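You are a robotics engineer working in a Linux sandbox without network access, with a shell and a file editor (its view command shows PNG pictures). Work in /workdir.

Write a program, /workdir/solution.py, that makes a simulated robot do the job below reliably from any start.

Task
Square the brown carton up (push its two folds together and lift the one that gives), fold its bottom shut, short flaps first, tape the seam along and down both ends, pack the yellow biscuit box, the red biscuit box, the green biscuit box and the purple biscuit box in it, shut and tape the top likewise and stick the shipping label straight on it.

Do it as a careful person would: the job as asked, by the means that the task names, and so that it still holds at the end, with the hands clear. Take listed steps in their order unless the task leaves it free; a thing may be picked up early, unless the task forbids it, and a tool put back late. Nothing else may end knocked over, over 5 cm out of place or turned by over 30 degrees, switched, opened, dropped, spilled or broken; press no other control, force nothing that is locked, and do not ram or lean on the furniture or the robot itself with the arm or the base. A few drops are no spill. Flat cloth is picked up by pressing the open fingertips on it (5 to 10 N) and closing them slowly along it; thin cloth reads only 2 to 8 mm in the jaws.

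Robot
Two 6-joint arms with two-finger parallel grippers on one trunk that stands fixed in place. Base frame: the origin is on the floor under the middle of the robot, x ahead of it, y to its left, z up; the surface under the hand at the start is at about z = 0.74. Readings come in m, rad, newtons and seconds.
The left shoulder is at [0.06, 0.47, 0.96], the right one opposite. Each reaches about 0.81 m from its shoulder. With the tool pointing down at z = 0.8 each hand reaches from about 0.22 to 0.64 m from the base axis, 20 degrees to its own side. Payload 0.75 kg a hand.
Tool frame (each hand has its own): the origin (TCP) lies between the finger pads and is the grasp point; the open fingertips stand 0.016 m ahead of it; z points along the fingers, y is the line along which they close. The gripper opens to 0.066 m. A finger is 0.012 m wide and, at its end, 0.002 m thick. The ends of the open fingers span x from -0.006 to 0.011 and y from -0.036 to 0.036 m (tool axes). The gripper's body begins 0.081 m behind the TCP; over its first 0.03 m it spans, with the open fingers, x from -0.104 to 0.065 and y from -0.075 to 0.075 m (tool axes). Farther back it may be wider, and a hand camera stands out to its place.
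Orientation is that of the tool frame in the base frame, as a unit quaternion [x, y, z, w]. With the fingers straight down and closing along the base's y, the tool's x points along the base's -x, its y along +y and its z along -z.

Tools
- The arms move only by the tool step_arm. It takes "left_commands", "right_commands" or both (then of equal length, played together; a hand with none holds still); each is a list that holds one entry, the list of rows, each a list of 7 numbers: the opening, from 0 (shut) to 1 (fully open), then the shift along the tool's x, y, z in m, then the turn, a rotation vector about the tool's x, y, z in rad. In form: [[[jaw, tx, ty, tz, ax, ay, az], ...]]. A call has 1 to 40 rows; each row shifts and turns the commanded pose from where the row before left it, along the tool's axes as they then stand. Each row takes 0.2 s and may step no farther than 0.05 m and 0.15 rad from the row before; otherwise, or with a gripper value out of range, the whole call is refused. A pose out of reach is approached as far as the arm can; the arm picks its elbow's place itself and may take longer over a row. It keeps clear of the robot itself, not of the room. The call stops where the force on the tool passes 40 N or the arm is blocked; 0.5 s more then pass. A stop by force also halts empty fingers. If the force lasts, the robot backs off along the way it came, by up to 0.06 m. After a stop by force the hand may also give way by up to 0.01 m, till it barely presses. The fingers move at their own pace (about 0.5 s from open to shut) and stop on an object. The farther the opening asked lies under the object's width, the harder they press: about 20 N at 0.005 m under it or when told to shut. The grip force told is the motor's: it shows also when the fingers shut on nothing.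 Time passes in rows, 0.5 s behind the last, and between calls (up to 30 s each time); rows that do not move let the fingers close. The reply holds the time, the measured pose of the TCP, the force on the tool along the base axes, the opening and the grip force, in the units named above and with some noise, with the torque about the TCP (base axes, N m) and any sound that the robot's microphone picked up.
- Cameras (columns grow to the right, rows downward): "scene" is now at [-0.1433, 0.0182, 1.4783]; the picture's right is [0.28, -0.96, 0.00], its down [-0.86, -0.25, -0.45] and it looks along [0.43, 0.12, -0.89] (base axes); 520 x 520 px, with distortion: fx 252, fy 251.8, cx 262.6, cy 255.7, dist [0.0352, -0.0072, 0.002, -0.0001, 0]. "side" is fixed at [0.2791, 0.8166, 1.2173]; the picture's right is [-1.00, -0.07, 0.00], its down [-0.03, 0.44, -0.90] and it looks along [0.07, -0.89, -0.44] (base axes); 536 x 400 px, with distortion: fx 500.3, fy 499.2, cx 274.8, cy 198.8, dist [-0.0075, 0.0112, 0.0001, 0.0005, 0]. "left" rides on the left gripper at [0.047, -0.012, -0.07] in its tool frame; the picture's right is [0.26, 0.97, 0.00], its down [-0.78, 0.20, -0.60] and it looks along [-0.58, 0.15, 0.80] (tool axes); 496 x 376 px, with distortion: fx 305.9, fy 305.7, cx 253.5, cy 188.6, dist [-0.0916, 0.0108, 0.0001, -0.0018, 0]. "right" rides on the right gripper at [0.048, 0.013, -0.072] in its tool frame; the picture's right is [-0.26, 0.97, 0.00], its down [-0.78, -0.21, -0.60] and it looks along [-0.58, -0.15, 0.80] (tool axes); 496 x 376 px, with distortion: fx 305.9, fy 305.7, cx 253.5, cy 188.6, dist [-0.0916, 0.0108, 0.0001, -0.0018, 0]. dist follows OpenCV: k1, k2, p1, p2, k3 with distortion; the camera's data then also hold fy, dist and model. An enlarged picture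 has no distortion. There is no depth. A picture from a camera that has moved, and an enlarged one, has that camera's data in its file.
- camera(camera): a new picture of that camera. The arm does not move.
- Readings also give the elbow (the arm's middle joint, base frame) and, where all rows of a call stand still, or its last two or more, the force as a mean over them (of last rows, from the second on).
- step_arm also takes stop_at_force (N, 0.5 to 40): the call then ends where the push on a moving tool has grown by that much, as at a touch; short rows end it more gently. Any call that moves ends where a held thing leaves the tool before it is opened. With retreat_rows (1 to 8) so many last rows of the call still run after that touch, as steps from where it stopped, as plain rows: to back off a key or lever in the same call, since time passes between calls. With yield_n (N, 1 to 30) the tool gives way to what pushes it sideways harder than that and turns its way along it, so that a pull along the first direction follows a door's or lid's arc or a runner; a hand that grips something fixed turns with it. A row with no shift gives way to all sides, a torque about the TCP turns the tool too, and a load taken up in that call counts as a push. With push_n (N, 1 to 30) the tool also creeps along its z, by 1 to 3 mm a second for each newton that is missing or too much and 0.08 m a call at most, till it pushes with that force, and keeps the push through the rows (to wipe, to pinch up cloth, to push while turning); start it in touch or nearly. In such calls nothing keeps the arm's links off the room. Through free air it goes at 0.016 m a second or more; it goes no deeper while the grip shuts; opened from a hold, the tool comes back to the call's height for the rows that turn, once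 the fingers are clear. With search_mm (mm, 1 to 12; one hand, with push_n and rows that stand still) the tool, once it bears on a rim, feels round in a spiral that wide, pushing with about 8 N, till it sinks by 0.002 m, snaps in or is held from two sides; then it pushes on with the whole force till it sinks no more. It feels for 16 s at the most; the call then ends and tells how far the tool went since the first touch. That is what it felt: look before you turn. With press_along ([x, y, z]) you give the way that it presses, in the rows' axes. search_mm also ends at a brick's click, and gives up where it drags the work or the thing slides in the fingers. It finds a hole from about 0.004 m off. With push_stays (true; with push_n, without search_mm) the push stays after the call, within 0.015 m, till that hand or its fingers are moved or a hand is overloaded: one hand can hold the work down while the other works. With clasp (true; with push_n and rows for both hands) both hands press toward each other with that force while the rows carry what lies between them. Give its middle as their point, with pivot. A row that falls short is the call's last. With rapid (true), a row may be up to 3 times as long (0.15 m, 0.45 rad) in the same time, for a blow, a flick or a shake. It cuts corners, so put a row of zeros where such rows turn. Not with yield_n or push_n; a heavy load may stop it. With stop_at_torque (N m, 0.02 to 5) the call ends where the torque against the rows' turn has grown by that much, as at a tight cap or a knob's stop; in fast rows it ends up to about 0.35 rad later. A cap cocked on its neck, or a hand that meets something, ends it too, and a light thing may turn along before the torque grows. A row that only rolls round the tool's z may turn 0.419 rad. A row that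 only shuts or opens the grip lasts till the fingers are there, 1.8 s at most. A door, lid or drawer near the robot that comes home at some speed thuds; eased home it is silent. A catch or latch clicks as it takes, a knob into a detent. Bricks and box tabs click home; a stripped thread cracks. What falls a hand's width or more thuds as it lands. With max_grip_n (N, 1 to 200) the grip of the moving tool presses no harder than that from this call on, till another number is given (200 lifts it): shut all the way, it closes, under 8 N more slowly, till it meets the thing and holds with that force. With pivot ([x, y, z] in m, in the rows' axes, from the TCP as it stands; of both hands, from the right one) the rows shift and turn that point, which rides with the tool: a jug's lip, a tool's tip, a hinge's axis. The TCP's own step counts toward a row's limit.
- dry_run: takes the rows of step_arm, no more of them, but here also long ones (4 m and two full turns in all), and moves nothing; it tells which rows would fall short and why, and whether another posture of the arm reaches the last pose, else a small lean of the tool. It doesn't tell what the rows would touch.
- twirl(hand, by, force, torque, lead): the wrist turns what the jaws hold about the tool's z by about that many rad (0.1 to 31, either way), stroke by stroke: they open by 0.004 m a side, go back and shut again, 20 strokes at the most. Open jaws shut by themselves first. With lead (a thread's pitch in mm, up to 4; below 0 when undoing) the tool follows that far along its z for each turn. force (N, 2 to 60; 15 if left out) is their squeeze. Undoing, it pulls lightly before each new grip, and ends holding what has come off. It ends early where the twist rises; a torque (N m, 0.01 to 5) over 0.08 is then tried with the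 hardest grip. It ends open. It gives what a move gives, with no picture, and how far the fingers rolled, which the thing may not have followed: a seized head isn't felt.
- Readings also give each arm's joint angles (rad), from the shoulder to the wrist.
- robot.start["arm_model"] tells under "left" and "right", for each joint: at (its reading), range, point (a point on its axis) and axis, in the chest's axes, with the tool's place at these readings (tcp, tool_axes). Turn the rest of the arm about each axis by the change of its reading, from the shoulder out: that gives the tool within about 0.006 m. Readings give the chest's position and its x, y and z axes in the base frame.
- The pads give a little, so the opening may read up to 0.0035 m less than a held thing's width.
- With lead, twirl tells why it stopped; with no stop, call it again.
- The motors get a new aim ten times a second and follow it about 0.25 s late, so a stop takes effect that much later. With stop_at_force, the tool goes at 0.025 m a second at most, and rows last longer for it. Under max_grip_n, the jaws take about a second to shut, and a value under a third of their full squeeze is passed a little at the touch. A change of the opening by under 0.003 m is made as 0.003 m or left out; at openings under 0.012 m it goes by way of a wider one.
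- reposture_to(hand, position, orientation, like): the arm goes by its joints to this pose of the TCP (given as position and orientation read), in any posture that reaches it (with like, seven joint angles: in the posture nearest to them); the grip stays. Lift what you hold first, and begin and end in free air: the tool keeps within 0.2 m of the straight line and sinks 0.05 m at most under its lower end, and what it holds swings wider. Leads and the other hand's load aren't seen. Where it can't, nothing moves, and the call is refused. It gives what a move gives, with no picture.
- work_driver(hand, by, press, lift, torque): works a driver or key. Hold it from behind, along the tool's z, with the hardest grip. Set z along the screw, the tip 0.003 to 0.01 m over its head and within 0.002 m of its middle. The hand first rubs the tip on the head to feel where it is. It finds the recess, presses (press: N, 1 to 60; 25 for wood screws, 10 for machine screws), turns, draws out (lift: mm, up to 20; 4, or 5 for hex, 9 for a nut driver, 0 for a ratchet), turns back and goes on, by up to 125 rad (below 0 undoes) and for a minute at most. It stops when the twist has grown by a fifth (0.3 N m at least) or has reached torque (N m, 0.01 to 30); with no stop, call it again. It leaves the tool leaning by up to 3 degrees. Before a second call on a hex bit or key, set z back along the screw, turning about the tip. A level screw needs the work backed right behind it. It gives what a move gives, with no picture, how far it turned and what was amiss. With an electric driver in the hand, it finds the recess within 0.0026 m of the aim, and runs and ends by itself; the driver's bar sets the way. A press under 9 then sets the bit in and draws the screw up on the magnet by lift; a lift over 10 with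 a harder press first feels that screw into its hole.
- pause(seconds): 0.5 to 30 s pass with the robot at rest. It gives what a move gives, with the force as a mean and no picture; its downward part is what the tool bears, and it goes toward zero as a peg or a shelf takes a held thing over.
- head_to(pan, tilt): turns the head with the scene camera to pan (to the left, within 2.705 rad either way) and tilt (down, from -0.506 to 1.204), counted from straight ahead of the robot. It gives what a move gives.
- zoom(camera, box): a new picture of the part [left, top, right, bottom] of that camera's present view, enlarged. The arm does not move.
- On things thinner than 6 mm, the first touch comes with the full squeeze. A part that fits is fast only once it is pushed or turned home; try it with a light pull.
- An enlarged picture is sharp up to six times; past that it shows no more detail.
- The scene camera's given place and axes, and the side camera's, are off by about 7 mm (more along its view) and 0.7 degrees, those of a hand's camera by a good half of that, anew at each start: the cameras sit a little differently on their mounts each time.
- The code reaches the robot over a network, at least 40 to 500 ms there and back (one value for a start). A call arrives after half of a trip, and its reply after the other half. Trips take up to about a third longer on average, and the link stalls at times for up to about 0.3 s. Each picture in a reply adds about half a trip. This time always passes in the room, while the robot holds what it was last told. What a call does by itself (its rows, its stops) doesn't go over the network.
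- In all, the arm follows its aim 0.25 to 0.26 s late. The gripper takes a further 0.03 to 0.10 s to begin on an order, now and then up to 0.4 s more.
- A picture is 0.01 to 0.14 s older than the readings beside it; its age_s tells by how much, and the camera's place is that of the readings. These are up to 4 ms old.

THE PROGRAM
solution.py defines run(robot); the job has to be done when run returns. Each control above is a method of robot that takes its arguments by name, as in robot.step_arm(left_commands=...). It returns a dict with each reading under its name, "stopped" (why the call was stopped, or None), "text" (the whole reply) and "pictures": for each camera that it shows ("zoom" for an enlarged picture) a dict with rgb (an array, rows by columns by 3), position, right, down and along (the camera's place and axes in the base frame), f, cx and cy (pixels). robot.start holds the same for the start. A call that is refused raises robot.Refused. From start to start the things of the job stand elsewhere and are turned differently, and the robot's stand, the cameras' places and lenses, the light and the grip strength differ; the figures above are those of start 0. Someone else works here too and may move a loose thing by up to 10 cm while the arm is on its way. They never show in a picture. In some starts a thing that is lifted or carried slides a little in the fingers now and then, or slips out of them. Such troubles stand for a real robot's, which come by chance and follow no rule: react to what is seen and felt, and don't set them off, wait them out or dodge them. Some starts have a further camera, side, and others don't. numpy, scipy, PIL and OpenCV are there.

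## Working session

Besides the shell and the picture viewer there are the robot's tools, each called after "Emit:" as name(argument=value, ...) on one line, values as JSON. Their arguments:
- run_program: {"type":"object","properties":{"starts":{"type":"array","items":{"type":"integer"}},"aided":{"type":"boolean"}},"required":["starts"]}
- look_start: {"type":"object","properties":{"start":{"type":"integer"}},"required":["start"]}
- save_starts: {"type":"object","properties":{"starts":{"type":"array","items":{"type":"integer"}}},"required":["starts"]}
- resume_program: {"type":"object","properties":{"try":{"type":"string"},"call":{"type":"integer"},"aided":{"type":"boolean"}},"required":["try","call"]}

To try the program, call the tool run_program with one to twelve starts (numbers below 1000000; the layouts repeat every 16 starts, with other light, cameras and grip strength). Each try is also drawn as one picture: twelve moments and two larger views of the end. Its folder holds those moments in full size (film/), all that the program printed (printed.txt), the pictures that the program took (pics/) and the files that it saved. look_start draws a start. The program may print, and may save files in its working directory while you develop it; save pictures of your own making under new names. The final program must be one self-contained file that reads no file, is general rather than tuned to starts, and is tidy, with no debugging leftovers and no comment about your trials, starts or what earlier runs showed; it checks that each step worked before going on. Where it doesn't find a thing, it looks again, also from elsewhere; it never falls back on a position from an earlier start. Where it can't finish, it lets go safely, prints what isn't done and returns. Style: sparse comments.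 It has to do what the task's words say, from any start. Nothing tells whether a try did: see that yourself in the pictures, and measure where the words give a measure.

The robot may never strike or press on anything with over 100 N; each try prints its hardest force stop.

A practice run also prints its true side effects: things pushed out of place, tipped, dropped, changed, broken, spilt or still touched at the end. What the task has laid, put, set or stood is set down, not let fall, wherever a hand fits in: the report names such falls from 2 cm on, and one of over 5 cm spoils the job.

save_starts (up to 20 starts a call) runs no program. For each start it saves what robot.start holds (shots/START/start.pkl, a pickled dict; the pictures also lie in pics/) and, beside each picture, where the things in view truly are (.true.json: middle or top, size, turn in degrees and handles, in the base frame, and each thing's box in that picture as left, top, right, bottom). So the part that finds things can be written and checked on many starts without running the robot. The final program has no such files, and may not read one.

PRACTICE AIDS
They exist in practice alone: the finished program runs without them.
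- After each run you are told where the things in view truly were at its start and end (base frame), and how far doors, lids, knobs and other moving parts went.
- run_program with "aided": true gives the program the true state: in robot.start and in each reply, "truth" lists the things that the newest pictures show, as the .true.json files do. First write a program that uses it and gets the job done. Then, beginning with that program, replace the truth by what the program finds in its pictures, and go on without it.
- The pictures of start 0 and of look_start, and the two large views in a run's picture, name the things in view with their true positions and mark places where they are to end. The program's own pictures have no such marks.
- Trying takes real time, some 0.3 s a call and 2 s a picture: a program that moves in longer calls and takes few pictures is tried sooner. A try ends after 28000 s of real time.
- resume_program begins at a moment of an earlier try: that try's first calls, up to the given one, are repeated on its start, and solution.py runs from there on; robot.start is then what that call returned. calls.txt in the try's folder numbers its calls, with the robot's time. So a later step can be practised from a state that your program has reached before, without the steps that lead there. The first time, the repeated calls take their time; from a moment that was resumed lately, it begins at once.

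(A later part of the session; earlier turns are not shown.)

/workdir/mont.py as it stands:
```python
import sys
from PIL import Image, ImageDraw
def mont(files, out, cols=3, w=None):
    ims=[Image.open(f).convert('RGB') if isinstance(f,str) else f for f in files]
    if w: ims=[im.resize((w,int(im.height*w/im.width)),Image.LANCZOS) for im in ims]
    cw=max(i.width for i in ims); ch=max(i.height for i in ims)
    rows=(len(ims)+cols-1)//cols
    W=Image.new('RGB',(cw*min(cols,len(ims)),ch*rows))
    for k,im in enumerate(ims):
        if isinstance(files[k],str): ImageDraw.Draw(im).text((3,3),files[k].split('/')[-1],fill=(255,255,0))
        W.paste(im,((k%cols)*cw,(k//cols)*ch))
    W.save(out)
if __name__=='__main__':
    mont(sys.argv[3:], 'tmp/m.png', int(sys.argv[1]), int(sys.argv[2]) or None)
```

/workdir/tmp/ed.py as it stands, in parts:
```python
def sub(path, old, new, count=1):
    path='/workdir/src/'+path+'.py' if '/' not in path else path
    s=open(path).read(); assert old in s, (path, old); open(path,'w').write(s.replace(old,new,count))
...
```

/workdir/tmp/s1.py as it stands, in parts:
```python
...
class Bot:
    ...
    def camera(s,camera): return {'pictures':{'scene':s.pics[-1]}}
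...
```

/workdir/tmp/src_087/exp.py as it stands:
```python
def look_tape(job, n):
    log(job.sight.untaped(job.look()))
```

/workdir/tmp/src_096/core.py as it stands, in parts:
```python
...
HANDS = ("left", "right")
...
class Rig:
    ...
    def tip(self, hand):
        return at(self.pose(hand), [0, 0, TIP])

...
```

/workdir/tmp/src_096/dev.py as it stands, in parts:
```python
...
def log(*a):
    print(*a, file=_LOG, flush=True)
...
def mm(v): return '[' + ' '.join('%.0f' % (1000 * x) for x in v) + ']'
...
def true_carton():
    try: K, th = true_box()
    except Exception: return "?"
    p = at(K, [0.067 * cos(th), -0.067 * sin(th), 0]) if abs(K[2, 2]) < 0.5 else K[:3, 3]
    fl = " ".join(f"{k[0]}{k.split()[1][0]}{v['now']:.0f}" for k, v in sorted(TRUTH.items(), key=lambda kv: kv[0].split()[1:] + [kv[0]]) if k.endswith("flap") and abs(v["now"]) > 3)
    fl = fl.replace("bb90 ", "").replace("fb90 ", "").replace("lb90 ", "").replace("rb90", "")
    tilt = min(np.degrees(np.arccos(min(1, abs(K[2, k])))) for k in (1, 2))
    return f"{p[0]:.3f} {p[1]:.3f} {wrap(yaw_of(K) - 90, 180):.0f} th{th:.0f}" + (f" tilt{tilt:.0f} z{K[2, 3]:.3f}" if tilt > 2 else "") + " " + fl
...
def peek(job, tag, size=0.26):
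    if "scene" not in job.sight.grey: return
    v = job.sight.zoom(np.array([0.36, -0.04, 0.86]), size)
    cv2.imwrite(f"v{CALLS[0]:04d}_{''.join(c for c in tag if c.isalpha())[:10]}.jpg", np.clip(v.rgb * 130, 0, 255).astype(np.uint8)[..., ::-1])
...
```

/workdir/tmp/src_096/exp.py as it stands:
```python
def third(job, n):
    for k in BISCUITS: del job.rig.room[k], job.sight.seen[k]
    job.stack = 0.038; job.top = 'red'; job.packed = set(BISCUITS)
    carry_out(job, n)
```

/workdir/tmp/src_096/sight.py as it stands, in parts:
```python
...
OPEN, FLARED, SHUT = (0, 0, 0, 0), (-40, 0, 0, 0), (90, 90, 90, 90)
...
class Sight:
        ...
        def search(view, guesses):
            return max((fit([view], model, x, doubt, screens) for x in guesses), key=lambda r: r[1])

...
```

```bash
cd /workdir; sed -n 313,408p src/job.py | cut -c1-190; grep -n "def fold" -A36 src/plan.py | cut -c1-190; grep -h " bent\| pressed" runs/096_start*/log.txt | sed 's/lag .* o / o /' | cut -c1-100 | head -48; r=runs/096_start39;  python3 mont.py 3 450 $r/v0276_carton.jpg $r/v0287_pressed.jpg $r/v0337_trouble.jpg
```

```text
        self.pinch_both()
        rig.fits(part(C, [0.03, 0, 0.03], [0.2, 0.206, 0.07]))
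        rig.move(push={"left": -10 * Z})
        rig.go("right", bend, spin=0.4, rest=1)
        self.note("bent")
        rig.pause(15)
        rig.go("right", [pinch(55), pinch(40)], spin=0.4, rest=1)
        rig.move(jaw={"left": 0.6, "right": 0.4}, push={"left": 0 * Z}, rest=2)
        rig.move(grasp[0], pinch(40, 0.05), speed=0.1)
        rig.park()

    def short_flaps(self, C):
        """Fold both short flaps far in and hold them until their creases have set; returns whether both went all the way."""
        def finger(s, angle, r=0.046, up=0.0):
            p = [0.013, s * (LONG + 0.0015 - r * sin(angle)), r * cos(angle) - 0.0035 + up]
            return C @ tip_at(p, leaning(s * np.interp(angle, (30, 80, 100, 140), (12.5, 17, 17, 12.5)), 8))

        self.jaws(0, rest=0)
        self.enter_both(finger, (-30, 0.06, 0.06), (-30, 0.06), (90,), (146,))
        self.sight.confirm("carton")
        self.both(finger, (-30, 0.06), rest=1)
        self.rig.settle(*HANDS, within=0.002)
        self.both(finger, (0, 0.054), 30, 55, 80, 100, 120, 140, 150, speed=0.08, rest=1)
        self.note("short over")
        self.rig.pause(30)
        self.rig.pause(20)
        free = all(self.rig.lag(hand)[2] > -0.024 for hand in HANDS)
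        self.both(finger, 120, 100, 80, 55, (55, 0.05, 0.07), speed=0.1)
        return free

    def long_flaps(self, C, bent, middle, goal, far=86, rest=45):
        """Pinch the long flaps at opposite ends, slide the carton to middle, bend them to far and slide it on to goal."""
        def carton(share):
            return blend(C, middle, share) if share <= 1 else blend(middle, goal, share - 1)

        def pinch(s, angle, share=1.0, back=0.0, up=0.0):
            R = upright(inward(s, 31.5))
            angle = max(angle, bent[s])
            T = shifted(carton(share), up * Z) @ frame(turn(Y, s * angle), [-s * WIDE, 0, 0])
            return T @ tip_at(np.array([-s * 0.0015, s * 0.08, 0.045]) - back * R[:, 2], R)

        start = min(bent.values())
        slide = [(0, v, 0, 0.004) for v in np.linspace(0, 1, 5)] + [0]
        bend = list(np.linspace(0, far, 9))
        ease = list(np.linspace(far, rest, 4))
        onward = [(rest, v, 0, 0.003) for v in np.linspace(1, 2, 5)] * (middle is not goal) + [(rest, 2)]
        self.jaws(0.6, rest=0)
        self.enter_both(pinch, (start, 0, 0.06, 0.04), (start, 0, 0.05), (start, 0), (start / 2, 0), *slide, *bend, *ease, *onward, (rest, 2, 0.05))
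        self.sight.confirm("carton")
        self.both(pinch, (start, 0, 0.05), rest=1)
        self.rig.settle(*HANDS, within=0.002)
        self.both(pinch, (start, 0), speed=0.08, rest=1)
        self.pinch_both()
        self.both(pinch, (start / 2, 0), (0, 0), spin=0.4)
        for share in (0.5, 1, 1.5, 2):
            self.rig.fits(body(carton(share), 0.05))
        self.both(pinch, *slide, speed=0.08, spin=0.3, rest=1)
        self.note("slid")
        self.both(pinch, *bend, spin=0.4, rest=1)
        self.note("bent")
        self.rig.pause(25)
        self.both(pinch, *ease, spin=0.4, rest=1)
        self.both(pinch, *onward, speed=0.08, spin=0.3, rest=1)
        self.jaws(0.4)
        self.both(pinch, (rest, 2, 0.05), (rest, 2, 0.06, 0.05), speed=0.1)

    def press_shut(self, C, pitch=35, yaw=0):
        """Press both long flaps flat with the left hand's open fingers."""
        rig = self.rig
        path = [C @ tip_at([0, 0.04, z], upright(turn(Z, yaw) @ inward(1, pitch))) for z in (0.085, 0.06, 0.012, 0.005)]
        rig.move(jaw={"left": 1.0})
        rig.enter("left", path)
        self.sight.confirm("carton")
        rig.place(left=path[1], within=0.002)
        rig.go("left", path[2], speed=0.05, push=-7 * Z)
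        rig.move(jaw={"left": 0.65}, rest=1)
        rig.go("left", path[3], push=-18 * Z, rest=1)
        self.note("pressed")

    def gun_way(self, G, steps=((0, 8), (10, 7), (20, 5), (30, 4), (40, 2), (50, 1))):
        """From the grip on the lying gun up an arc about its nose; steps pair its rise with the hand's lean."""
        grip = np.array([GRIP, 0, 0])
        return [G @ frame(leaning(0, lean), NOSE + turn(Y, rise) @ (grip - NOSE) - leaning(0, lean) @ PINCH) for rise, lean in steps]

    def take_gun(self, G):
        """Lift the gun so that it hangs from the fingers."""
        rig = self.rig
        way = self.gun_way(G)
        rig.move(jaw={"right": 0.7})
        rig.enter("right", [shifted(way[0], 0.12 * Z)] + way)
        rig.place(right=shifted(way[0], 0.04 * Z), within=0.002)
        self.sight.confirm("gun")
        for name in GUN_PIECES:
            rig.room.pop(name, None)
        rig.place(right=way[0], speed=0.08)
        rig.go("right", way[0], jaw=0, rest=2)
186:    def fold(self):
187-        """Fold the upper flaps, short ones first, and leave the carton where it can be taped."""
188-        def bend_at(job, middle):
189-            job.long_flaps(C, bent, middle, middle)
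190-
191:        def fold_long(job, D):
192-            job.perform(Job.long_flaps, [(C, bent, D, D), (C, bent, middle, D)])
193-            job.rig.park()
194-            job.look(D, (45, 85, 45, 85))
195-
196-        def rehearse(job, D):
197-            job.C = D
198-            job.tape()
199-            fold_long(job, D)
200-
201-        def places(*options):
202-            best = ranked(lambda x, y, yaw: abs(x - usual) + abs(y + 0.03) + 0.002 * abs(yaw - 30), *options)
203-            return [(flat(x, y, C[2, 3], yaw),) for x, y, yaw in best]
204-
205-        far, _, near, _ = self.flaps
206-        self.look(None, self.flaps, (far, 85, near, 85), (0, 85, 0, 85), (45, 85, 45, 85))
207-        for _ in range(4):
208-            if self.creased and min(self.flaps[1::2]) > 76:
209-                break
210-            self.creased = self.short_flaps(self.C)
211-            self.rig.park()
212-            self.look(None, (far, 85, near, 85), (far, 0, near, 85), (far, 85, near, 0))
213-        else:
214-            raise Failed("the short flaps spring back")
215-        C, bent = self.C, {s: max(angle, -50) * (abs(angle) > 8) for s, angle in zip((-1, 1), self.flaps[::2])}
216-        usual = 0.37 if C[2, 3] < UPSIDE_DOWN else 0.32
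217-        middle, = self.plan(bend_at, places(steps(0.29, 0.41, 0.03), steps(-0.1, 0.1, 0.025), (30, 20, 5, -8)))
218-        fold_long(self, *self.plan(rehearse, places(usual + steps(-0.012, 0.024, 0.012), steps(-0.075, 0.015, 0.015), (30, 24, 36))[:30]))
219-        if min(self.flaps[::2]) < 28:
220-            raise Failed("the long flaps did not fold")
221-
222-    def tape(self):
223-        def press_and_tack(job, pitch, yaw):
224-            job.press_shut(C, pitch, yaw)
225-            job.look(None, SHUT)
226-            job.take_gun(G)
227-            job.tack(job.C)
  300 bent:  o 3.8 4.1 0.352 -0.028 19 th88 bb74 fb74 rb92
  329 pressed:  o 43.0 26.4 0.316 -0.034 29 th90 
  592 bent:  o 2.4 2.4 0.284 -0.030 1 th90  ft-72
  749 bent:  o 3.8 4.6 0.388 -0.025 -13 th90 bt75 ft74 lt90 rt92
  771 pressed:  o 43.0 26.4 0.375 -0.033 29 th90 bt90 ft90 lt90 rt90
  274 bent:  o 4.6 5.7 0.321 -0.004 19 th87 bb72 fb75 lb89 rb93
  300 pressed:  o 42.9 26.5 0.319 -0.033 28 th90 
  509 bent:  o 2.4 2.7 0.285 -0.015 1 th90  ft-73
  653 bent:  o 4.3 5.1 0.352 -0.078 26 th90  bt75 ft71 lt89 rt95
  673 pressed:  o 42.9 26.5 0.369 -0.033 28 th90  bt90 ft90 lt90 rt90
  263 bent:  o 5.0 5.3 0.324 -0.002 19 th88 bb71 fb72 lb93 rb94
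  288 pressed:  o 43.0 26.4 0.319 -0.030 28 th90 
  493 bent:  o 2.4 2.4 0.278 -0.011 0 th90  ft-74
  645 bent:  o 4.3 4.8 0.371 -0.032 26 th91 bt72 ft71 lt95 rt95
  666 pressed:  o 43.0 26.4 0.368 -0.033 27 th91 bt90 ft90 lt90 rt90
  255 bent:  o 5.3 5.6 0.321 -0.025 19 th88 bb73 fb73 lb89 rb89
  281 pressed:  o 43.2 26.4 0.317 -0.032 28 th90 
  492 bent:  o 2.6 2.6 0.278 -0.030 1 th90  ft-73
  659 bent:  o 4.6 5.9 0.375 -0.032 25 th90  bt73 ft71 lt93 rt91
  680 pressed:  o 42.9 26.7 0.373 -0.030 28 th90 bt90 ft90 lt90 rt90
  252 bent:  o 3.9 4.2 0.324 -0.027 20 th88 bb74 fb74 lb89 
  279 pressed:  o 42.9 26.4 0.318 -0.032 30 th90 
  483 bent:  o 2.4 2.4 0.282 -0.063 -0 th90  ft-72
  623 bent:  o 3.9 4.5 0.322 -0.026 26 th90  bt74 ft74 lt93 rt92
  643 pressed:  o 42.9 26.4 0.359 -0.030 29 th90 bt90 ft90 lt90 rt90
  278 bent:  o 4.0 4.7 0.320 -0.002 19 th88 bb72 fb74 lb89 rb92
  305 pressed:  o 43.0 26.4 0.318 -0.029 28 th90 
  519 bent:  o 2.3 2.3 0.291 -0.012 -0 th90  ft-73
  667 bent:  o 3.9 4.8 0.387 -0.100 -12 th90  bt73 ft73 lt92 rt93
  690 pressed:  o 43.0 26.3 0.377 -0.029 30 th90 bt90 ft90 lt90 rt90
  259 bent:  o 4.3 4.3 0.318 -0.001 20 th89 bb74 fb73 lb92 rb91
  286 pressed:  o 42.9 26.2 0.346 -0.005 26 th90 bb44 fb40 lb110 rb86
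  409 pressed:  o 42.9 65.6 0.343 0.030 87 th88 bb42 fb20 lb86 rb88
  224 bent:  o 4.1 4.1 0.323 -0.004 19 th88 bb74 fb74 rb92
  252 pressed:  o 42.9 26.3 0.318 -0.031 29 th90 
  462 bent:  o 2.2 2.2 0.282 -0.032 0 th90  ft-73
  633 bent:  o 3.3 4.1 0.376 -0.036 27 th90 bt77 ft74 lt89 rt91
  655 pressed:  o 42.9 26.3 0.374 -0.034 28 th90 bt90 ft90 lt90 rt90
  296 bent:  o 5.2 5.4 0.320 -0.001 19 th88 bb73 fb72 lb91 rb91
  320 pressed:  o 42.7 26.5 0.317 -0.030 29 th89 
  538 bent:  o 2.5 2.5 0.281 -0.012 1 th89  ft-74
  696 bent:  o 4.9 5.0 0.372 -0.032 26 th90 bt74 ft73 lt92 rt90
  718 pressed:  o 42.7 26.6 0.371 -0.032 27 th90 bt90 ft90 lt90 rt90
  293 bent:  o 4.2 4.8 0.319 -0.003 19 th88 bb72 fb74 lb89 rb93
  320 pressed:  o 43.0 26.4 0.312 -0.032 28 th90 
  530 bent:  o 2.4 2.4 0.284 -0.015 1 th90  ft-73
  704 bent:  o 4.2 4.8 0.355 -0.026 15 th90 bt72 ft72 lt96 rt96
  725 pressed:  o 42.8 26.6 0.374 -0.031 28 th91 bt90 ft90 lt90 rt90
```

View /workdir/tmp/m.png

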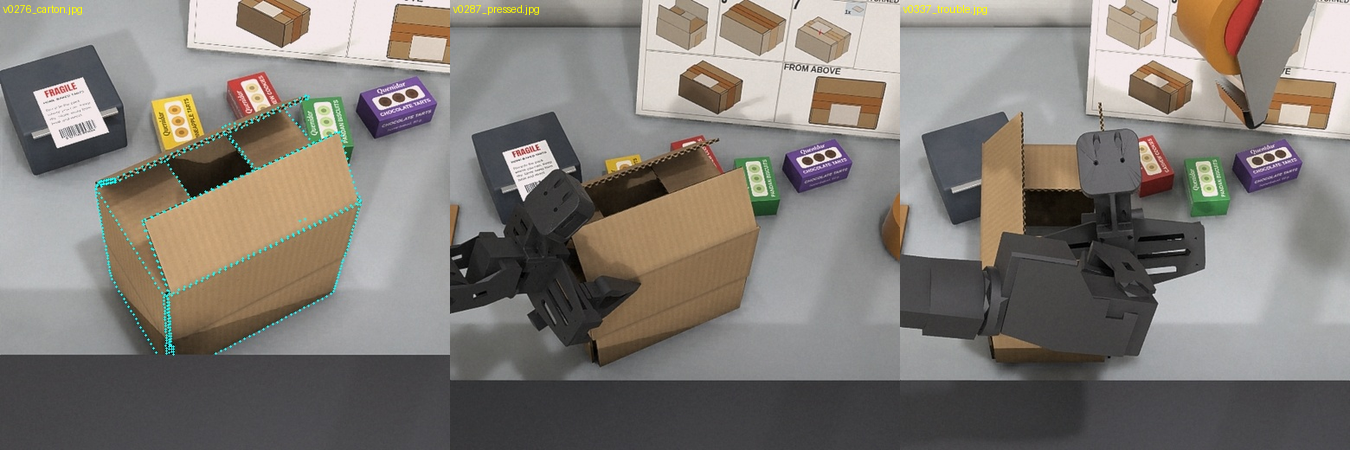

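```bash
cd /workdir; sed -n 276,289p runs/096_start39/calls.txt | tr '\n' ';'; ls runs/096_start39 | grep v028; grep -n "def confirm" -A32 src/sight.py | cut -c1-190;  grep -n "def standing" -A30 src/sight.py | cut -c1-190; grep -n "def locate" -A42 src/sight.py | cut -c1-190
```

```text
276 514.5 s zoom;277 516.0 s zoom;278 517.3 s step_arm;279 523.2 s step_arm;280 523.4 s zoom;281 525.0 s step_arm;282 526.0 s step_arm;283 527.1 s step_arm;284 529.0 s step_arm;285 530.3 s step_arm;286 531.7 s step_arm;287 531.9 s zoom;288 532.1 s zoom;289 534.0 s step_arm;v0280_confirm_carton.jpg
v0287_pressed.jpg
v0288_carton.jpg
181:    def confirm(self, name, within=0.006):
182-        """Fail if a thing is plainly no longer where it was seen."""
183-        off, share, shown = self.match(name, self.seen[name], 0.005)
184-        if shown and (share < 0.3 or off > within):
185-            raise Failed(f"the {name} has been moved")
186-
187-    def has_become(self, parts):
188-        """Whether the carton looks more like these parts than as it was last seen."""
189-        return self.match("carton", parts, 0.015)[1] > max(0.4, self.match("carton", self.seen["carton"], 0.015)[1])
190-
191-    def between_fingers(self, hand, box):
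192-        """A box as the open hand's own camera sees it from just above."""
193-        def model(x, y, yaw):
194-            return carried(motion(box.T[:3, 3], x, y, 0, 0, 0, yaw), [box])
195-
196-        view = self.hand_view(hand, self.snap(hand))
197-        x, share = fit([view], model, [0] * 3, [0.005, 0.005, 3], open_fingers(self.rig.pose(hand)))
198-        self.note("near " + box.colour, x, share)
199-        if share < 0.3 or np.hypot(*x[:2]) > 0.015:
200-            raise Failed(f"the {box.colour} box has been moved")
201-        return model(*x)[0]
202-
203-    def note(self, *what):
204-        pass
205-
206-    def carton(self, model, guess, doubt, z, elsewhere=None, **options):
207-        def around(_):
208-            return [[guess[0] + dx, guess[1] + dy, guess[2] + yaw, *guess[3:]]
209-                    for dx in np.linspace(-0.08, 0.08, 5) for dy in np.linspace(-0.08, 0.08, 5) for yaw in (-12, 0, 12)]
210-
211-        x = self.find("carton", model, guess, doubt, 0.22, elsewhere or around, **options)
212-        T = flat(*x[:2], z, x[2])
213-        P = at(inv(T), np.vstack([b.points() for b in self.seen["carton"]]))
--
432:    def confirm(self, name, within=0):
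433-        pass
28:def standing_parts(C, angle=90, flaps=OPEN):
29-    """The carton under C, the middle of its upper creases; flaps go far, right, near, left."""
30-    below = OPEN if C[2, 3] > TABLE + WALL + FLAP / 2 else SHUT
31-    return carton_parts(C @ frame(turn(Z, 90), [0, 0, -WALL / 2]), angle, below, flaps)
32-
33-
34-def gun_parts(G):
35-    return [part(G, [0.001, 0, 0], [0.12, 0.022, 0.026], "red"), part(G, ROLL, [0.1075, 0.1075, 0.0487], "tape", True),
36-            part(G, ROLL, [0.072, 0.072, 0.051], "red", True), part(G, ROLLER, [0.024, 0.024, 0.05], "dark", True),
37-            part(G, [0.145, -0.012, -0.0275], [0.2, 0.07, 0.003])]
38-
39-
40-def gun_blocks(G):
41-    return [part(G, [0.01, 0, 0], [0.14, 0.024, 0.03]), part(G, ROLL, [0.108, 0.108, 0.058], drum=True), part(G, [0.19, -0.015, 0], [0.114, 0.062, 0.058])]
42-
43-
44-def feeder_parts(x, y, yaw):
45-    L = flat(x, y, LABEL_TOP, yaw)
46-    return [Block(L, LABEL, "white"), part(L, [0.038, 0, -0.038], [0.118, 0.118, 0.074], "dark")]
47-
48-
49-def board_parts(x, y, yaw):
50-    return [part(flat(x, y, TABLE, yaw) @ frame(turn(Y, 17)), [0.002, 0, 0.154], [0.004, 0.412, 0.308], "white")]
51-
52-
53-def open_fingers(T):
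54-    return [part(T, [0.003, s * 0.045, -0.025], [0.03, 0.024, 0.08]) for s in (1, -1)]
55-
56-
57-def table_grey(rgb):
58-    c = rgb.reshape(-1, 3) + 1.0
--
233:    def standing(self, C, *flaps):
234-        """The standing carton: the middle of its upper creases, and how far its upper flaps are folded, given guesses of that."""
235-        C, x = self.carton(lambda x, y, yaw, angle, *flaps: standing_parts(flat(x, y, C[2, 3], yaw), angle, flaps),
236-                           [*place_of(C), 90, *flaps[0]], [0.012, 0.012, 4, 2] + [1 if flaps[-1] is SHUT else 8] * 4, C[2, 3],
237-                           variants=lambda x: [x] + [[*x[:4], *other] for other in flaps[1:]])
238-        return C, x[1:]
239-
240-    def biscuit(self, name, floor=TABLE):
241-        """A biscuit box as a block, whichever face it rests on."""
242-        def model(x, y, yaw, face):
243-            size = BOX[[[0, 1, 2], [0, 2, 1], [1, 2, 0]][round(face)]]
244-            return [Block(flat(x, y, floor + size[2] / 2, yaw), size, name)]
245-
246-        def elsewhere(view):
247-            places = self.spots(name, view, [name], floor + 0.02, (0.085, 0.055), range(0, 180, 15), 2)
248-            return [(x, y, yaw + more, face) for x, y, yaw in places for more in (0, -30, 30, 90) for face in range(3)]
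249-
250-        def faces(x):
251-            return [(*x[:2], x[2] + more, face) for face in range(3) for more in (0, 90)]
252-
253-        self.find(name, model, self.last.get(name), (0.008, 0.008, 12, 0.001), 0.11, elsewhere, variants=faces)
254-        self.rig.room[name] = self.seen[name][0]
255-        return self.seen[name][0]
256-
257-    def gun(self):
258-        def lying(x, y, yaw):
259-            return flat(x, y, GUN_HEIGHT, yaw) @ frame(None, -ROLL)
260-
261-        def elsewhere(view):
262-            places = self.spots("gun", view, ["tape", "red"], GUN_HEIGHT + 0.01, (0.1, 0.1), count=2)
263-            return [(x, y, yaw) for x, y, _ in places for yaw in range(-60, 61, 20)]
```

```bash
cd /workdir; cat >> src/exp.py <<'E'
def where(job, n):
    peek(job, "now", 0.15); log(true_carton(), *[mm(job.rig.tip(h)) for h in HANDS])
    r = job.rig.robot.camera(camera="left"); cv2.imwrite("left.jpg", r["pictures"]["left"]["rgb"][..., ::-1])
E
EXP=1 ./B 'watch=True, cp="096_start39/cp4.pkl", main=where, call=283'
```

```text
(no output)
```

Emit:
resume_program(try="096_start39", call=283, aided=true)

```text
start 39: the program ran to its end; ended at 528 s after 3 calls; force stops 0; side effects: parcel back bottom is still touched; picture: runs/108_start39/film.png
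truly, at the start (base frame, m): brown carton middle [0.325, -0.01, 0.742], turned -97.0 degrees; yellow biscuit box middle [0.514, 0.019, 0.756], turned 14.0 degrees; brown carton inside top [0.286, -0.005, 0.811], turned -97.0 degrees; red biscuit box middle [0.551, -0.077, 0.756], turned 19.0 degrees; green biscuit box middle [0.513, -0.158, 0.756], turned 5.0 degrees; purple biscuit box middle [0.552, -0.249, 0.756], turned -69.0 degrees; shipping label middle [0.49, 0.141, 0.815], turned -67.0 degrees; brown carton left bottom flap middle [0.253, 0.031, 0.748], turned to 0.0 degrees (shut 90.0, open 0.0); brown carton back wall middle [0.309, -0.144, 0.75], turned to 178.0 degrees (shut 90.0, open 0.0); brown carton left wall middle [0.329, 0.022, 0.748], turned to 2.0 degrees (shut 90.0, open 0.0); brown carton back bottom flap middle [0.229, -0.135, 0.75], turned to 0.0 degrees (shut 90.0, open 0.0); brown carton front bottom flap middle [0.245, -0.001, 0.742], turned to 0.0 degrees (shut 90.0, open 0.0); brown carton back top flap middle [0.388, -0.154, 0.75], turned to 0.0 degrees (shut 90.0, open 0.0); brown carton left top flap middle [0.404, 0.013, 0.748], turned to 0.0 degrees (shut 90.0, open 0.0); brown carton front top flap middle [0.404, -0.02, 0.742], turned to 0.0 degrees (shut 90.0, open 0.0); chocolate tart middle [0.283, 0.287, 0.759], turned -90.0 degrees
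truly, at the end (base frame, m): brown carton middle [0.253, -0.061, 0.857], turned -61.0 degrees; yellow biscuit box middle [0.514, 0.019, 0.756], turned 14.0 degrees; brown carton inside top [0.314, -0.026, 0.895], turned -61.0 degrees; red biscuit box middle [0.551, -0.077, 0.756], turned 19.0 degrees; green biscuit box middle [0.513, -0.158, 0.756], turned 5.0 degrees; purple biscuit box middle [0.552, -0.249, 0.756], turned -69.0 degrees; shipping label middle [0.49, 0.141, 0.815], turned -67.0 degrees; brown carton left bottom flap middle [0.281, 0.033, 0.9], turned to 85.8 degrees (shut 90.0, open 0.0); brown carton front bottom flap middle [0.274, -0.049, 0.928], turned to 40.7 degrees (shut 90.0, open 0.0); brown carton back bottom flap middle [0.356, -0.003, 0.926], turned to 41.2 degrees (shut 90.0, open 0.0); brown carton left wall middle [0.264, 0.062, 0.856], turned to 89.9 degrees (shut 90.0, open 0.0); brown carton right bottom flap middle [0.348, -0.085, 0.9], turned to 85.6 degrees (shut 90.0, open 0.0); brown carton back wall middle [0.374, 0.007, 0.854], turned to 90.1 degrees (shut 90.0, open 0.0); brown carton right wall middle [0.364, -0.115, 0.856], turned to 89.9 degrees (shut 90.0, open 0.0); brown carton left top flap middle [0.262, 0.061, 0.779], turned to 0.0 degrees (shut 90.0, open 0.0); brown carton front top flap middle [0.251, -0.062, 0.777], turned to -0.3 degrees (shut 90.0, open 0.0)
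truly, parts that move: brown carton left bottom flap turns from 90 (shut) to 0 (open) degrees: 0 at the start, 0 to 142.5 on the way, 85.8 at the end; brown carton back wall turns from 90 (shut) to 0 (open) degrees: 178 at the start, 45 to 178 on the way, 90.1 at the end; brown carton left wall turns from 90 (shut) to 0 (open) degrees: 2 at the start, 2 to 135 on the way, 89.9 at the end; brown carton back bottom flap turns from 90 (shut) to 0 (open) degrees: 0 at the start, -0.3 to 73.5 on the way, 41.2 at the end; brown carton front bottom flap turns from 90 (shut) to 0 (open) degrees: 0 at the start, -0.5 to 72.7 on the way, 40.7 at the end; brown carton back top flap turns from 90 (shut) to 0 (open) degrees: 0 at the start, -0.7 to 2.7 on the way, 0.7 at the end; brown carton left top flap turns from 90 (shut) to 0 (open) degrees: 0 at the start, 0 to 0 on the way, 0 at the end; brown carton front top flap turns from 90 (shut) to 0 (open) degrees: 0 at the start, -0.7 to 3.1 on the way, -0.3 at the end
```

```bash
cd /workdir; cat runs/108_start39/log.txt; python3 mont.py 3 450 runs/096_start39/v0280_confirm_carton.jpg runs/108_start39/v0284_now.jpg runs/108_start39/left.jpg
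```

```text
0.313 -0.027 29 th90 bb41 fb41 lb86 rb86 [289 5 960] [267 -516 1043]
## end 286 0.313 -0.027 29 th90 bb41 fb41 lb86 rb86 real=206
```

View /workdir/tmp/m.png

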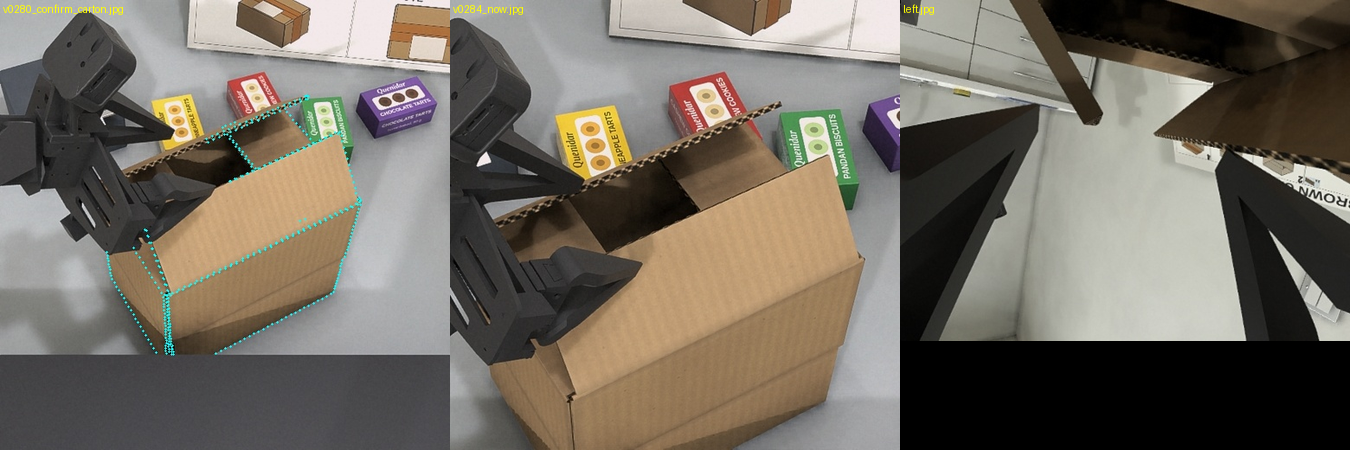

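```bash
cd /workdir; grep -h -A2 "## step \(4\|10\) .* try 0" runs/096_start*/log.txt | grep "see carton" | awk '{print $8,$10}' | tr '\n' ';'; echo; grep -h -A1 " pressed" runs/096_start*/log.txt | grep "see carton" | awk '{print $12}' | tr '\n' ' '; grep -n "(45, 85, 45, 85)\|^OPEN\|^SHUT\|FLARED =" src/*.py | cut -c1-170; grep -n "def find" -A36 src/sight.py | cut -c1-190; grep -n "def standing" -A3 src/sight.py | tail -5
```

```text
40.5 40.5;40.5 40;39.6 40.2;39.1 41;38.8 37.5;38.8 38.2;39.8 39.8;40.9 38.8;40.6 40.1;40.5 40.2;40.2 39.7;40 38.7;40.1 39.2;40.4 40.6;40.5 41.9;39.8 38.7;39.6 37.4;39.1 40.4;39.2 38.7;39.9 37.3;41.6 39.5;
0.76 0.79 0.74 0.81 0.76 0.75 0.72 0.77 0.76 0.79 0.78 0.79 0.67 0.28 0.79 0.80 0.68 0.79 0.73 0.77 0.71 0.76 src/plan.py:194:            job.look(D, (45, 85, 45, 85))
src/plan.py:206:        self.look(None, self.flaps, (far, 85, near, 85), (0, 85, 0, 85), (45, 85, 45, 85))
src/plan.py:235:        C, G = self.look(None, self.flaps, (45, 85, 45, 85), (70, 85, 70, 85)), self.find_gun()
src/plan.py:242:        self.look(None, SHUT, (45, 85, 45, 85))
src/sight.py:8:OPEN, FLARED, SHUT = (0, 0, 0, 0), (-40, 0, 0, 0), (90, 90, 90, 90)
124:    def find(self, name, model, guess, doubt, size, elsewhere, good=0.55, variants=lambda x: [x]):
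125-        """The parameters of a thing's model: near guess, else near the guesses that elsewhere makes of other views."""
126-        def middle(x):
127-            return np.mean([b.T[:3, 3] for b in model(*x)], 0)
128-
129-        def search(view, guesses):
130-            return max((fit([view], model, x, doubt, screens) for x in guesses), key=lambda r: r[1])
131-
132-        def examine(view, x):
133-            """A later variant has to fit clearly better than the first."""
134-            first, *others = [search(view, [y]) for y in variants(x)]
135-            return max([first] + [r for r in others if r[1] > first[1] + 0.08], key=lambda r: r[1])
136-
137-        def sightings():
138-            if known:
139-                yield examine(self.zoom(middle(guess), size), guess)
140-            view = self.overview()
141-            x, _ = search(view, elsewhere(view))
142-            view = self.zoom(middle(x), size)
143-            yield examine(view, x)
144-            yield examine(view, search(view, elsewhere(view))[0])
145-            for view in self.peer(middle(guess) if known else np.array([0.42, 0, TABLE])):
146-                yield examine(view, search(view, known + elsewhere(view))[0])
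147-
148-        screens, known, best = self.screens(name), [] if guess is None else [guess], (None, 0.0)
149-        for x, share in sightings():
150-            self.note(name, x, share)
151-            best = max(best, (x, share), key=lambda r: r[1])
152-            if share >= good:
153-                break
154-        if best[1] < 0.7 * good:
155-            raise Failed(f"the {name} was not found")
156-        self.seen[name], self.last[name] = model(*best[0]), best[0]
157-        return best[0]
158-
159-    def glance(self, hand, P, toward=-Z, within=40):
160-        """A view of P through an idle hand's camera, if it can get there."""
--
413:    def find(self, name, model, guess, *how, **options):
414-        self.seen[name] = model(*guess)
415-        return np.array(guess)
416-
417-    def held_gun(self, grip, swings=(0,)):
418-        return gun_grip(SWING)
419-
420-    def between_fingers(self, hand, box):
421-        return box
422-
423-    def whiteness(self, T, length, width):
424-        return 0.0
425-
426-    def has_become(self, parts):
427-        return False
428-
429-    def untaped(self, C):
430-        return []
431-
432-    def confirm(self, name, within=0):
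433-        pass
--
233:    def standing(self, C, *flaps):
234-        """The standing carton: the middle of its upper creases, and how far its upper flaps are folded, given guesses of that."""
235-        C, x = self.carton(lambda x, y, yaw, angle, *flaps: standing_parts(flat(x, y, C[2, 3], yaw), angle, flaps),
236-                           [*place_of(C), 90, *flaps[0]], [0.012, 0.012, 4, 2] + [1 if flaps[-1] is SHUT else 8] * 4, C[2, 3],
```

```bash
cd /workdir; python3 - <<'E'
import re,glob,numpy as np
out=[]
for f in sorted(glob.glob('runs/09[06]_start*/log.txt')):
    L=open(f).read().split('\n'); last=None; pr=False
    for l in L:
        m=re.search(r'see carton \[(\S+) (\S+) (\S+)',l)
        if m:
            x=np.array(list(map(float,m.groups())))
            if pr and last is not None: out.append('%.0f/%.0f'%(1000*np.hypot(*(x-last)[:2]),x[2]-last[2]))
            last=x; pr=False
        if ' pressed' in l: pr=True
print(*out)
E
python3 - <<'E'
import sys; sys.path.insert(0,'/workdir/tmp')
from ed import *
sub('job','for z in (0.085, 0.06, 0.012, 0.005)]','for z in (0.095, 0.074, 0.012, 0.005)]')
sub('sight','OPEN, FLARED, SHUT = (0, 0, 0, 0), (-40, 0, 0, 0), (90, 90, 90, 90)','OPEN, FLARED, AJAR, SHUT = (0, 0, 0, 0), (-40, 0, 0, 0), (42, 85, 42, 85), (90, 90, 90, 90)')
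sub('plan','(45, 85, 45, 85)','AJAR',9)
E
sed -n 283,420p src/plan.py | cut -c1-200
```

```text
2/0 1/0 1/-0 1/0 2/0 1/-0 1/0 2/-0 1/-0 0/-0 1/-0 2/-0 1/-0 1/-0 1/-0 2/0 1/0 2/-0 1/-0 1/0 1/-0 1/-0 1/-0 2/-0 1/-0 2/0 2/-1 2/-0 44/-4 71/-40 1/-0 1/0 2/0 1/-0 0/-0 1/0 1/-0 1/-0
    def open_wide(self):
        self.look(None, OPEN, FLARED)
        if self.flaps[0] > -20:
            self.flare(self.C, -self.flaps[0])
            self.look(None, FLARED, OPEN)
        if self.flaps[0] > -20:
            raise Failed("the far flap springs back")

    def stow(self, hand, slot):
        self.perform(Job.put_in, [(hand, self.C, SLOTS[slot], self.stack if slot == 3 else 0.0065, lean) for lean in (18, 22, 14)])
        self.rig.park(hand)

    def centre_box(self, name):
        """The short flaps have to pass the top box on both sides; returns whether there was nothing to do."""
        self.sight.last[name][:3] = place_of(self.C)
        try:
            box = self.sight.biscuit(name, TABLE + self.stack)
        except Failed:
            return True
        self.note("top box", inv(self.C) @ box.T, np.abs(at(inv(self.C), box.points())[:, 1]).max())
        if np.abs(at(inv(self.C), box.points())[:, 1]).max() > 0.033:
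            for hand, grip in grips(box, self.sight.seen["carton"], PACKING, 0.004):
                self.pick(name, hand, grip)
                self.stow(hand, 3)
                return False
        del self.rig.room[name], self.sight.seen[name]
        return True

    def pack(self):
        def fetch(job):
            """Pack a box, keeping the handiest for the top; else move one to where it can be packed from."""
            ways = [(name, *way) for name, box in boxes.items() for way in islice(grips(box, job.around(name), PACKING), 1)]
            if not ways:
                if any(job.set_aside(name, job.rig.room["carton"]) for name in boxes if within_reach(job, name)):
                    return
                raise Failed("the boxes are out of reach")
            handy = [name for name, box in boxes.items() if any(grips(box, job.around(*BISCUITS), PACKING[:2]))]
            name, hand, grip = min(ways, key=lambda way: ([way[0]] == handy, np.abs(np.abs(way[2][:3, 2]) - [sin(18), 0, cos(18)]).sum()))
            job.note("packing", name, hand, np.round(grip[:3, 2], 2))
            job.top = name
            job.pick(name, hand, grip)
            if len(job.packed) == 1:
                job.stack = 0.005 + 2 * boxes[name].half[2]
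            job.stow(hand, len(job.packed))

        def within_reach(job, name):
            return any(grips(boxes[name], job.around(name), PACKING + FETCHING))

        def uncover(job, D):
            job.slide(C, D)
            job.rig.park()
            job.look(D)

        def rehearse(job, D):
            uncover(job, D)
            job.rig.fits(Block(job.rig.room["carton"].T, 2 * job.rig.room["carton"].half + 0.012))
            fetch(job)

        self.needed = [np.zeros((1, 3))]
        for _ in range(3 * len(BISCUITS)):
            C = self.look()
            self.packed = self.packed | self.sight.contents(C)
            if len(self.packed) == len(BISCUITS):
                return any(self.centre_box(self.top) for _ in range(3))
            boxes = {name: self.sight.biscuit(name) for name in BISCUITS if name not in self.packed}
            if any(within_reach(self, name) for name in boxes):
                fetch(self)
            else:
                places = ranked(lambda x, y: abs(x - 0.28) + abs(y - C[1, 3]), (0.28, 0.3), steps(-0.1, 0.08, 0.02))
                uncover(self, *self.plan(rehearse, [(flat(x, y, C[2, 3], 0),) for x, y in places]))
        raise Failed("the boxes do not stay in the carton")

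    def stick_label(self):
        def stick(job, pitch, yaw):
            job.peel(L, pitch, yaw)
            C = job.look(None, SHUT)
            ways = ranked(lambda side, slope, roll: 5 * side + slope + 2 * roll, (-1, 1), (25, 32, 39), (0, 7, 14, 21) if yaw else (0,))
            job.perform(Job.lay_label, [(place(C, side), yaw, slope, -roll * np.sign(yaw)) for side, slope, roll in ways])
            job.rig.park()

        def place(C, side):
            return C @ flat(0.033 * side, 0, 0.003, -90)

        def stuck():
            C = self.look(None, SHUT)
            return [place(C, side) for side in (-1, 1) if self.sight.whiteness(place(C, side), *LABEL[:2]) > 0.25]

        if not stuck():
            L = self.sight.label()
            self.perform(stick, ranked(lambda pitch, yaw: abs(pitch - 30) + abs(yaw), (30, 24, 36, 42), steps(-60, 30, 15)))
        for goal in stuck()[:1]:
            del self.sight.seen["carton"]
            if abs(wrap(yaw_of(self.sight.loose_label(goal, 0.008, 8)) - yaw_of(goal))) > 8:
                raise Failed("the label is stuck on crookedly")
            return
        raise Failed("the label is not on the carton")


SLOTS = (0.053,), (-0.016, 0.02, 0.007), (-0.054,), (0.0,)
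WORK = {"finding the things": Job.prepare, "squaring the carton": Job.square_up, "standing it bottom up": Job.bottom_up, "folding the bottom": Job.fold,
        "taping the bottom": Job.tape, "tipping it over": Job.tip_over, "standing it top up": Job.top_up, "opening it wide": Job.open_wide,
        "packing the boxes": Job.pack, "folding the top": Job.fold, "taping the top": Job.tape, "sticking the label on": Job.stick_label}


def run(robot):
    rig = Rig(robot)
    carry_out(Job(rig, Sight(rig)), 0)


def carry_out(job, first):
    names, work = list(WORK), list(WORK.values())
    packing = work.index(Job.pack)
    for n in range(first, len(work)):
        job.next, job.creased = None, False
        for attempt in range(5):
            job.note("step", n, attempt)
            try:
                if 0 < n < packing:
                    job.watch()
                    job.make_room(*work[n:packing if n == 1 else n + 1])
                work[n](job)
                break
            except (Failed, job.rig.robot.Refused, ValueError, IndexError, KeyError) as trouble:
                why = str(trouble)
                job.note("trouble", trouble)
                job.recover()
        else:
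            print(f"Stopped because {why}. Not done: {', '.join(names[n:])}.")
            return
    print("Done.")
```

```bash
cd /workdir; grep -n "def slide" -A24 src/job.py | cut -c1-190; sed -n 60,150p src/job.py | cut -c1-190
```

```text
538:    def slide(self, C, goal):
539-        """Clasp the end walls between the open fingertips and slide the carton to goal."""
540-        def clasp(s, share, back=0.0, up=0.0):
541-            return blend(C, goal, share) @ tip_at([0.018, s * (LONG + 0.002 + back), up - 0.016], upright(inward(s, 9)))
542-
543-        self.jaws(0.9, rest=0)
544-        self.enter_both(clasp, (0, 0.03, 0.08), (0, 0.02), 0, 0.5, 1, (1, 0.03, 0.06))
545-        self.sight.confirm("carton")
546-        self.both(clasp, (0, 0.02), speed=0.1, rest=1)
547-        self.rig.settle(*HANDS, within=0.002)
548-        self.both(clasp, 0, speed=0.04, push=squeeze(C, 10), rest=1)
549-        for share in (0.5, 1):
550-            self.rig.fits(body(blend(C, goal, share)))
551-        self.both(clasp, 0.25, 0.5, 0.75, 1, speed=0.08, spin=0.3, push=squeeze(goal, 10), rest=1)
552-        self.both(clasp, (1, 0.02), speed=0.05, push=squeeze(goal, 0))
553-        self.both(clasp, (1, 0.04, 0.03))
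554-
555-    def lay_down(self, C, x, pitch, spare):
556-        """Clasp the end walls between three fingertips and tip the carton onto its far wall, its middle at x and spare above the table."""
557-        def carton(share, up=0.0):
558-            z = TABLE + up + (WIDE + 0.0035) * sin(90 * share) + (WALL / 2 + FLAP) * cos(90 * share)
559-            return flat(C[0, 3] + share * (x - C[0, 3]), C[1, 3], z, yaw_of(C)) @ frame(turn(Y, 90 * share))
560-
561-        def clasp(s, share, back=0.0, up=0.0):
562-            B = carton(share, up)
def above_end(C):
    return lambda s, up, tilt: C @ tip_at([0.005, s * (LONG + 0.0015), up], leaning(0, tilt))


def pincer(pitch, yaw, depth):
    """Fingertips at the origin, closing up and down."""
    R = turn(Z, yaw) @ aim([cos(pitch), 0, -sin(pitch)], Z)
    return tip_at(depth * unit(R[:, 2] * [1, 1, 0]), R)


def dabber(L, x, z):
    return L @ tip_at([x, 0, z], upright(aim([-cos(60), 0, -sin(60)], Y)))


def hold(grip):
    """A box in the tool's frame once it has lined up with the pads."""
    B = inv(grip)
    return frame(aim(B[:3, 2] * [1, 0, 1], np.sign(B[1, 1]) * Y), B[:3, 3] * [1, 0, 1])


def descent(T):
    """The way down to a box, from higher up if it lies on another."""
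    return [shifted(T, 0.07 * Z - 0.02 * T[:3, 2] if T[2, 3] < TABLE + 0.06 else 0.14 * Z), shifted(T, 0.025 * Z), T]


def has_room(hand, T, others, spare=0.012):
    return (max(map(slack, postures(hand, T)), default=-1) > 0.04 and gap(hand_points(T, 1), others) > 0.004
            and gap(at(T, BODY), others) > spare and best_posture(hand, descent(T))[0] > 0.04)


def grips(box, others, ways, spare=0.012):
    """The hands that can take a box, each with its pose in the box's frame, best first."""
    hands = sorted(HANDS, key=lambda h: np.linalg.norm(box.T[:3, 3] - SHOULDER[h]))
    for tilt, side, yaw, offset, end in ways:
        depth = 0.0135 + 0.0002 * abs(side)
        grip = frame(turn(Z, end)) @ tip_at([offset, 0, box.half[2] - depth], turn(Z, yaw) @ turn(X, side) @ leaning(0, tilt))
        yield from ((hand, grip) for hand in hands if has_room(hand, box.T @ grip, others, spare))


class Moves:
    """The hands' movements; with a rehearsal for a rig, they are only thought through."""

    def __init__(self, rig, sight):
        self.rig, self.sight, self.grip, self.notch, self.plans = rig, sight, gun_grip(SWING), 0.0005, {}

    def trial(self, floor):
        trial = copy.copy(self)
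        trial.rig = Rehearsal(self.rig, floor)
        trial.sight = Foresight(trial.rig, self.sight)
        return trial

    def rating(self, step, choice, floor=0.0):
        """How much room a step leaves, less something for each box in its way; no lower than floor."""
        trial = self.trial(floor)
        try:
            step(trial, *choice)
        except Failed:
            return floor
        return trial.rig.rating - 0.1 * len(trial.rig.in_the_way)

    def choose(self, step, choices):
        """The choice with the best rating, and that rating; early ones are preferred."""
        best, merit, handicap = None, self.rig.floor, 0.0
        for choice in choices:
            handicap += 0.006 * (merit > 0.2)
            if merit + handicap >= 0.9:
                break
            value = self.rating(step, choice, merit + handicap) - handicap
            if value > merit + 1e-6:
                best, merit = choice, value
        self.note(f"rated {step.__name__} {merit:.2f}", best)
        if best is None:
            raise Failed("the hands have no room for it")
        return best, merit

    def plan(self, step, choices):
        """Choose, but keep to an earlier plan as long as it holds."""
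        key = step.__qualname__, len(choices)
        choice, promise = self.plans.get(key, (None, 0))
        least = max(0.4, promise - 0.15, self.rig.floor)
        if not (choice and any(all(map(np.allclose, choice, c)) for c in choices) and self.rating(step, choice, least) > least):
            self.plans[key] = self.choose(step, choices)
        return self.plans[key][0]

    def perform(self, step, choices):
        return step(self, *self.choose(step, choices)[0])

    def both(self, pose, *steps, **options):
        """Play pose(s, *step) with the left hand (s = 1) and the right."""
        return self.rig.move(*[[pose(s, *np.atleast_1d(step)) for step in steps] for _, s in SIGNS], **options)
```

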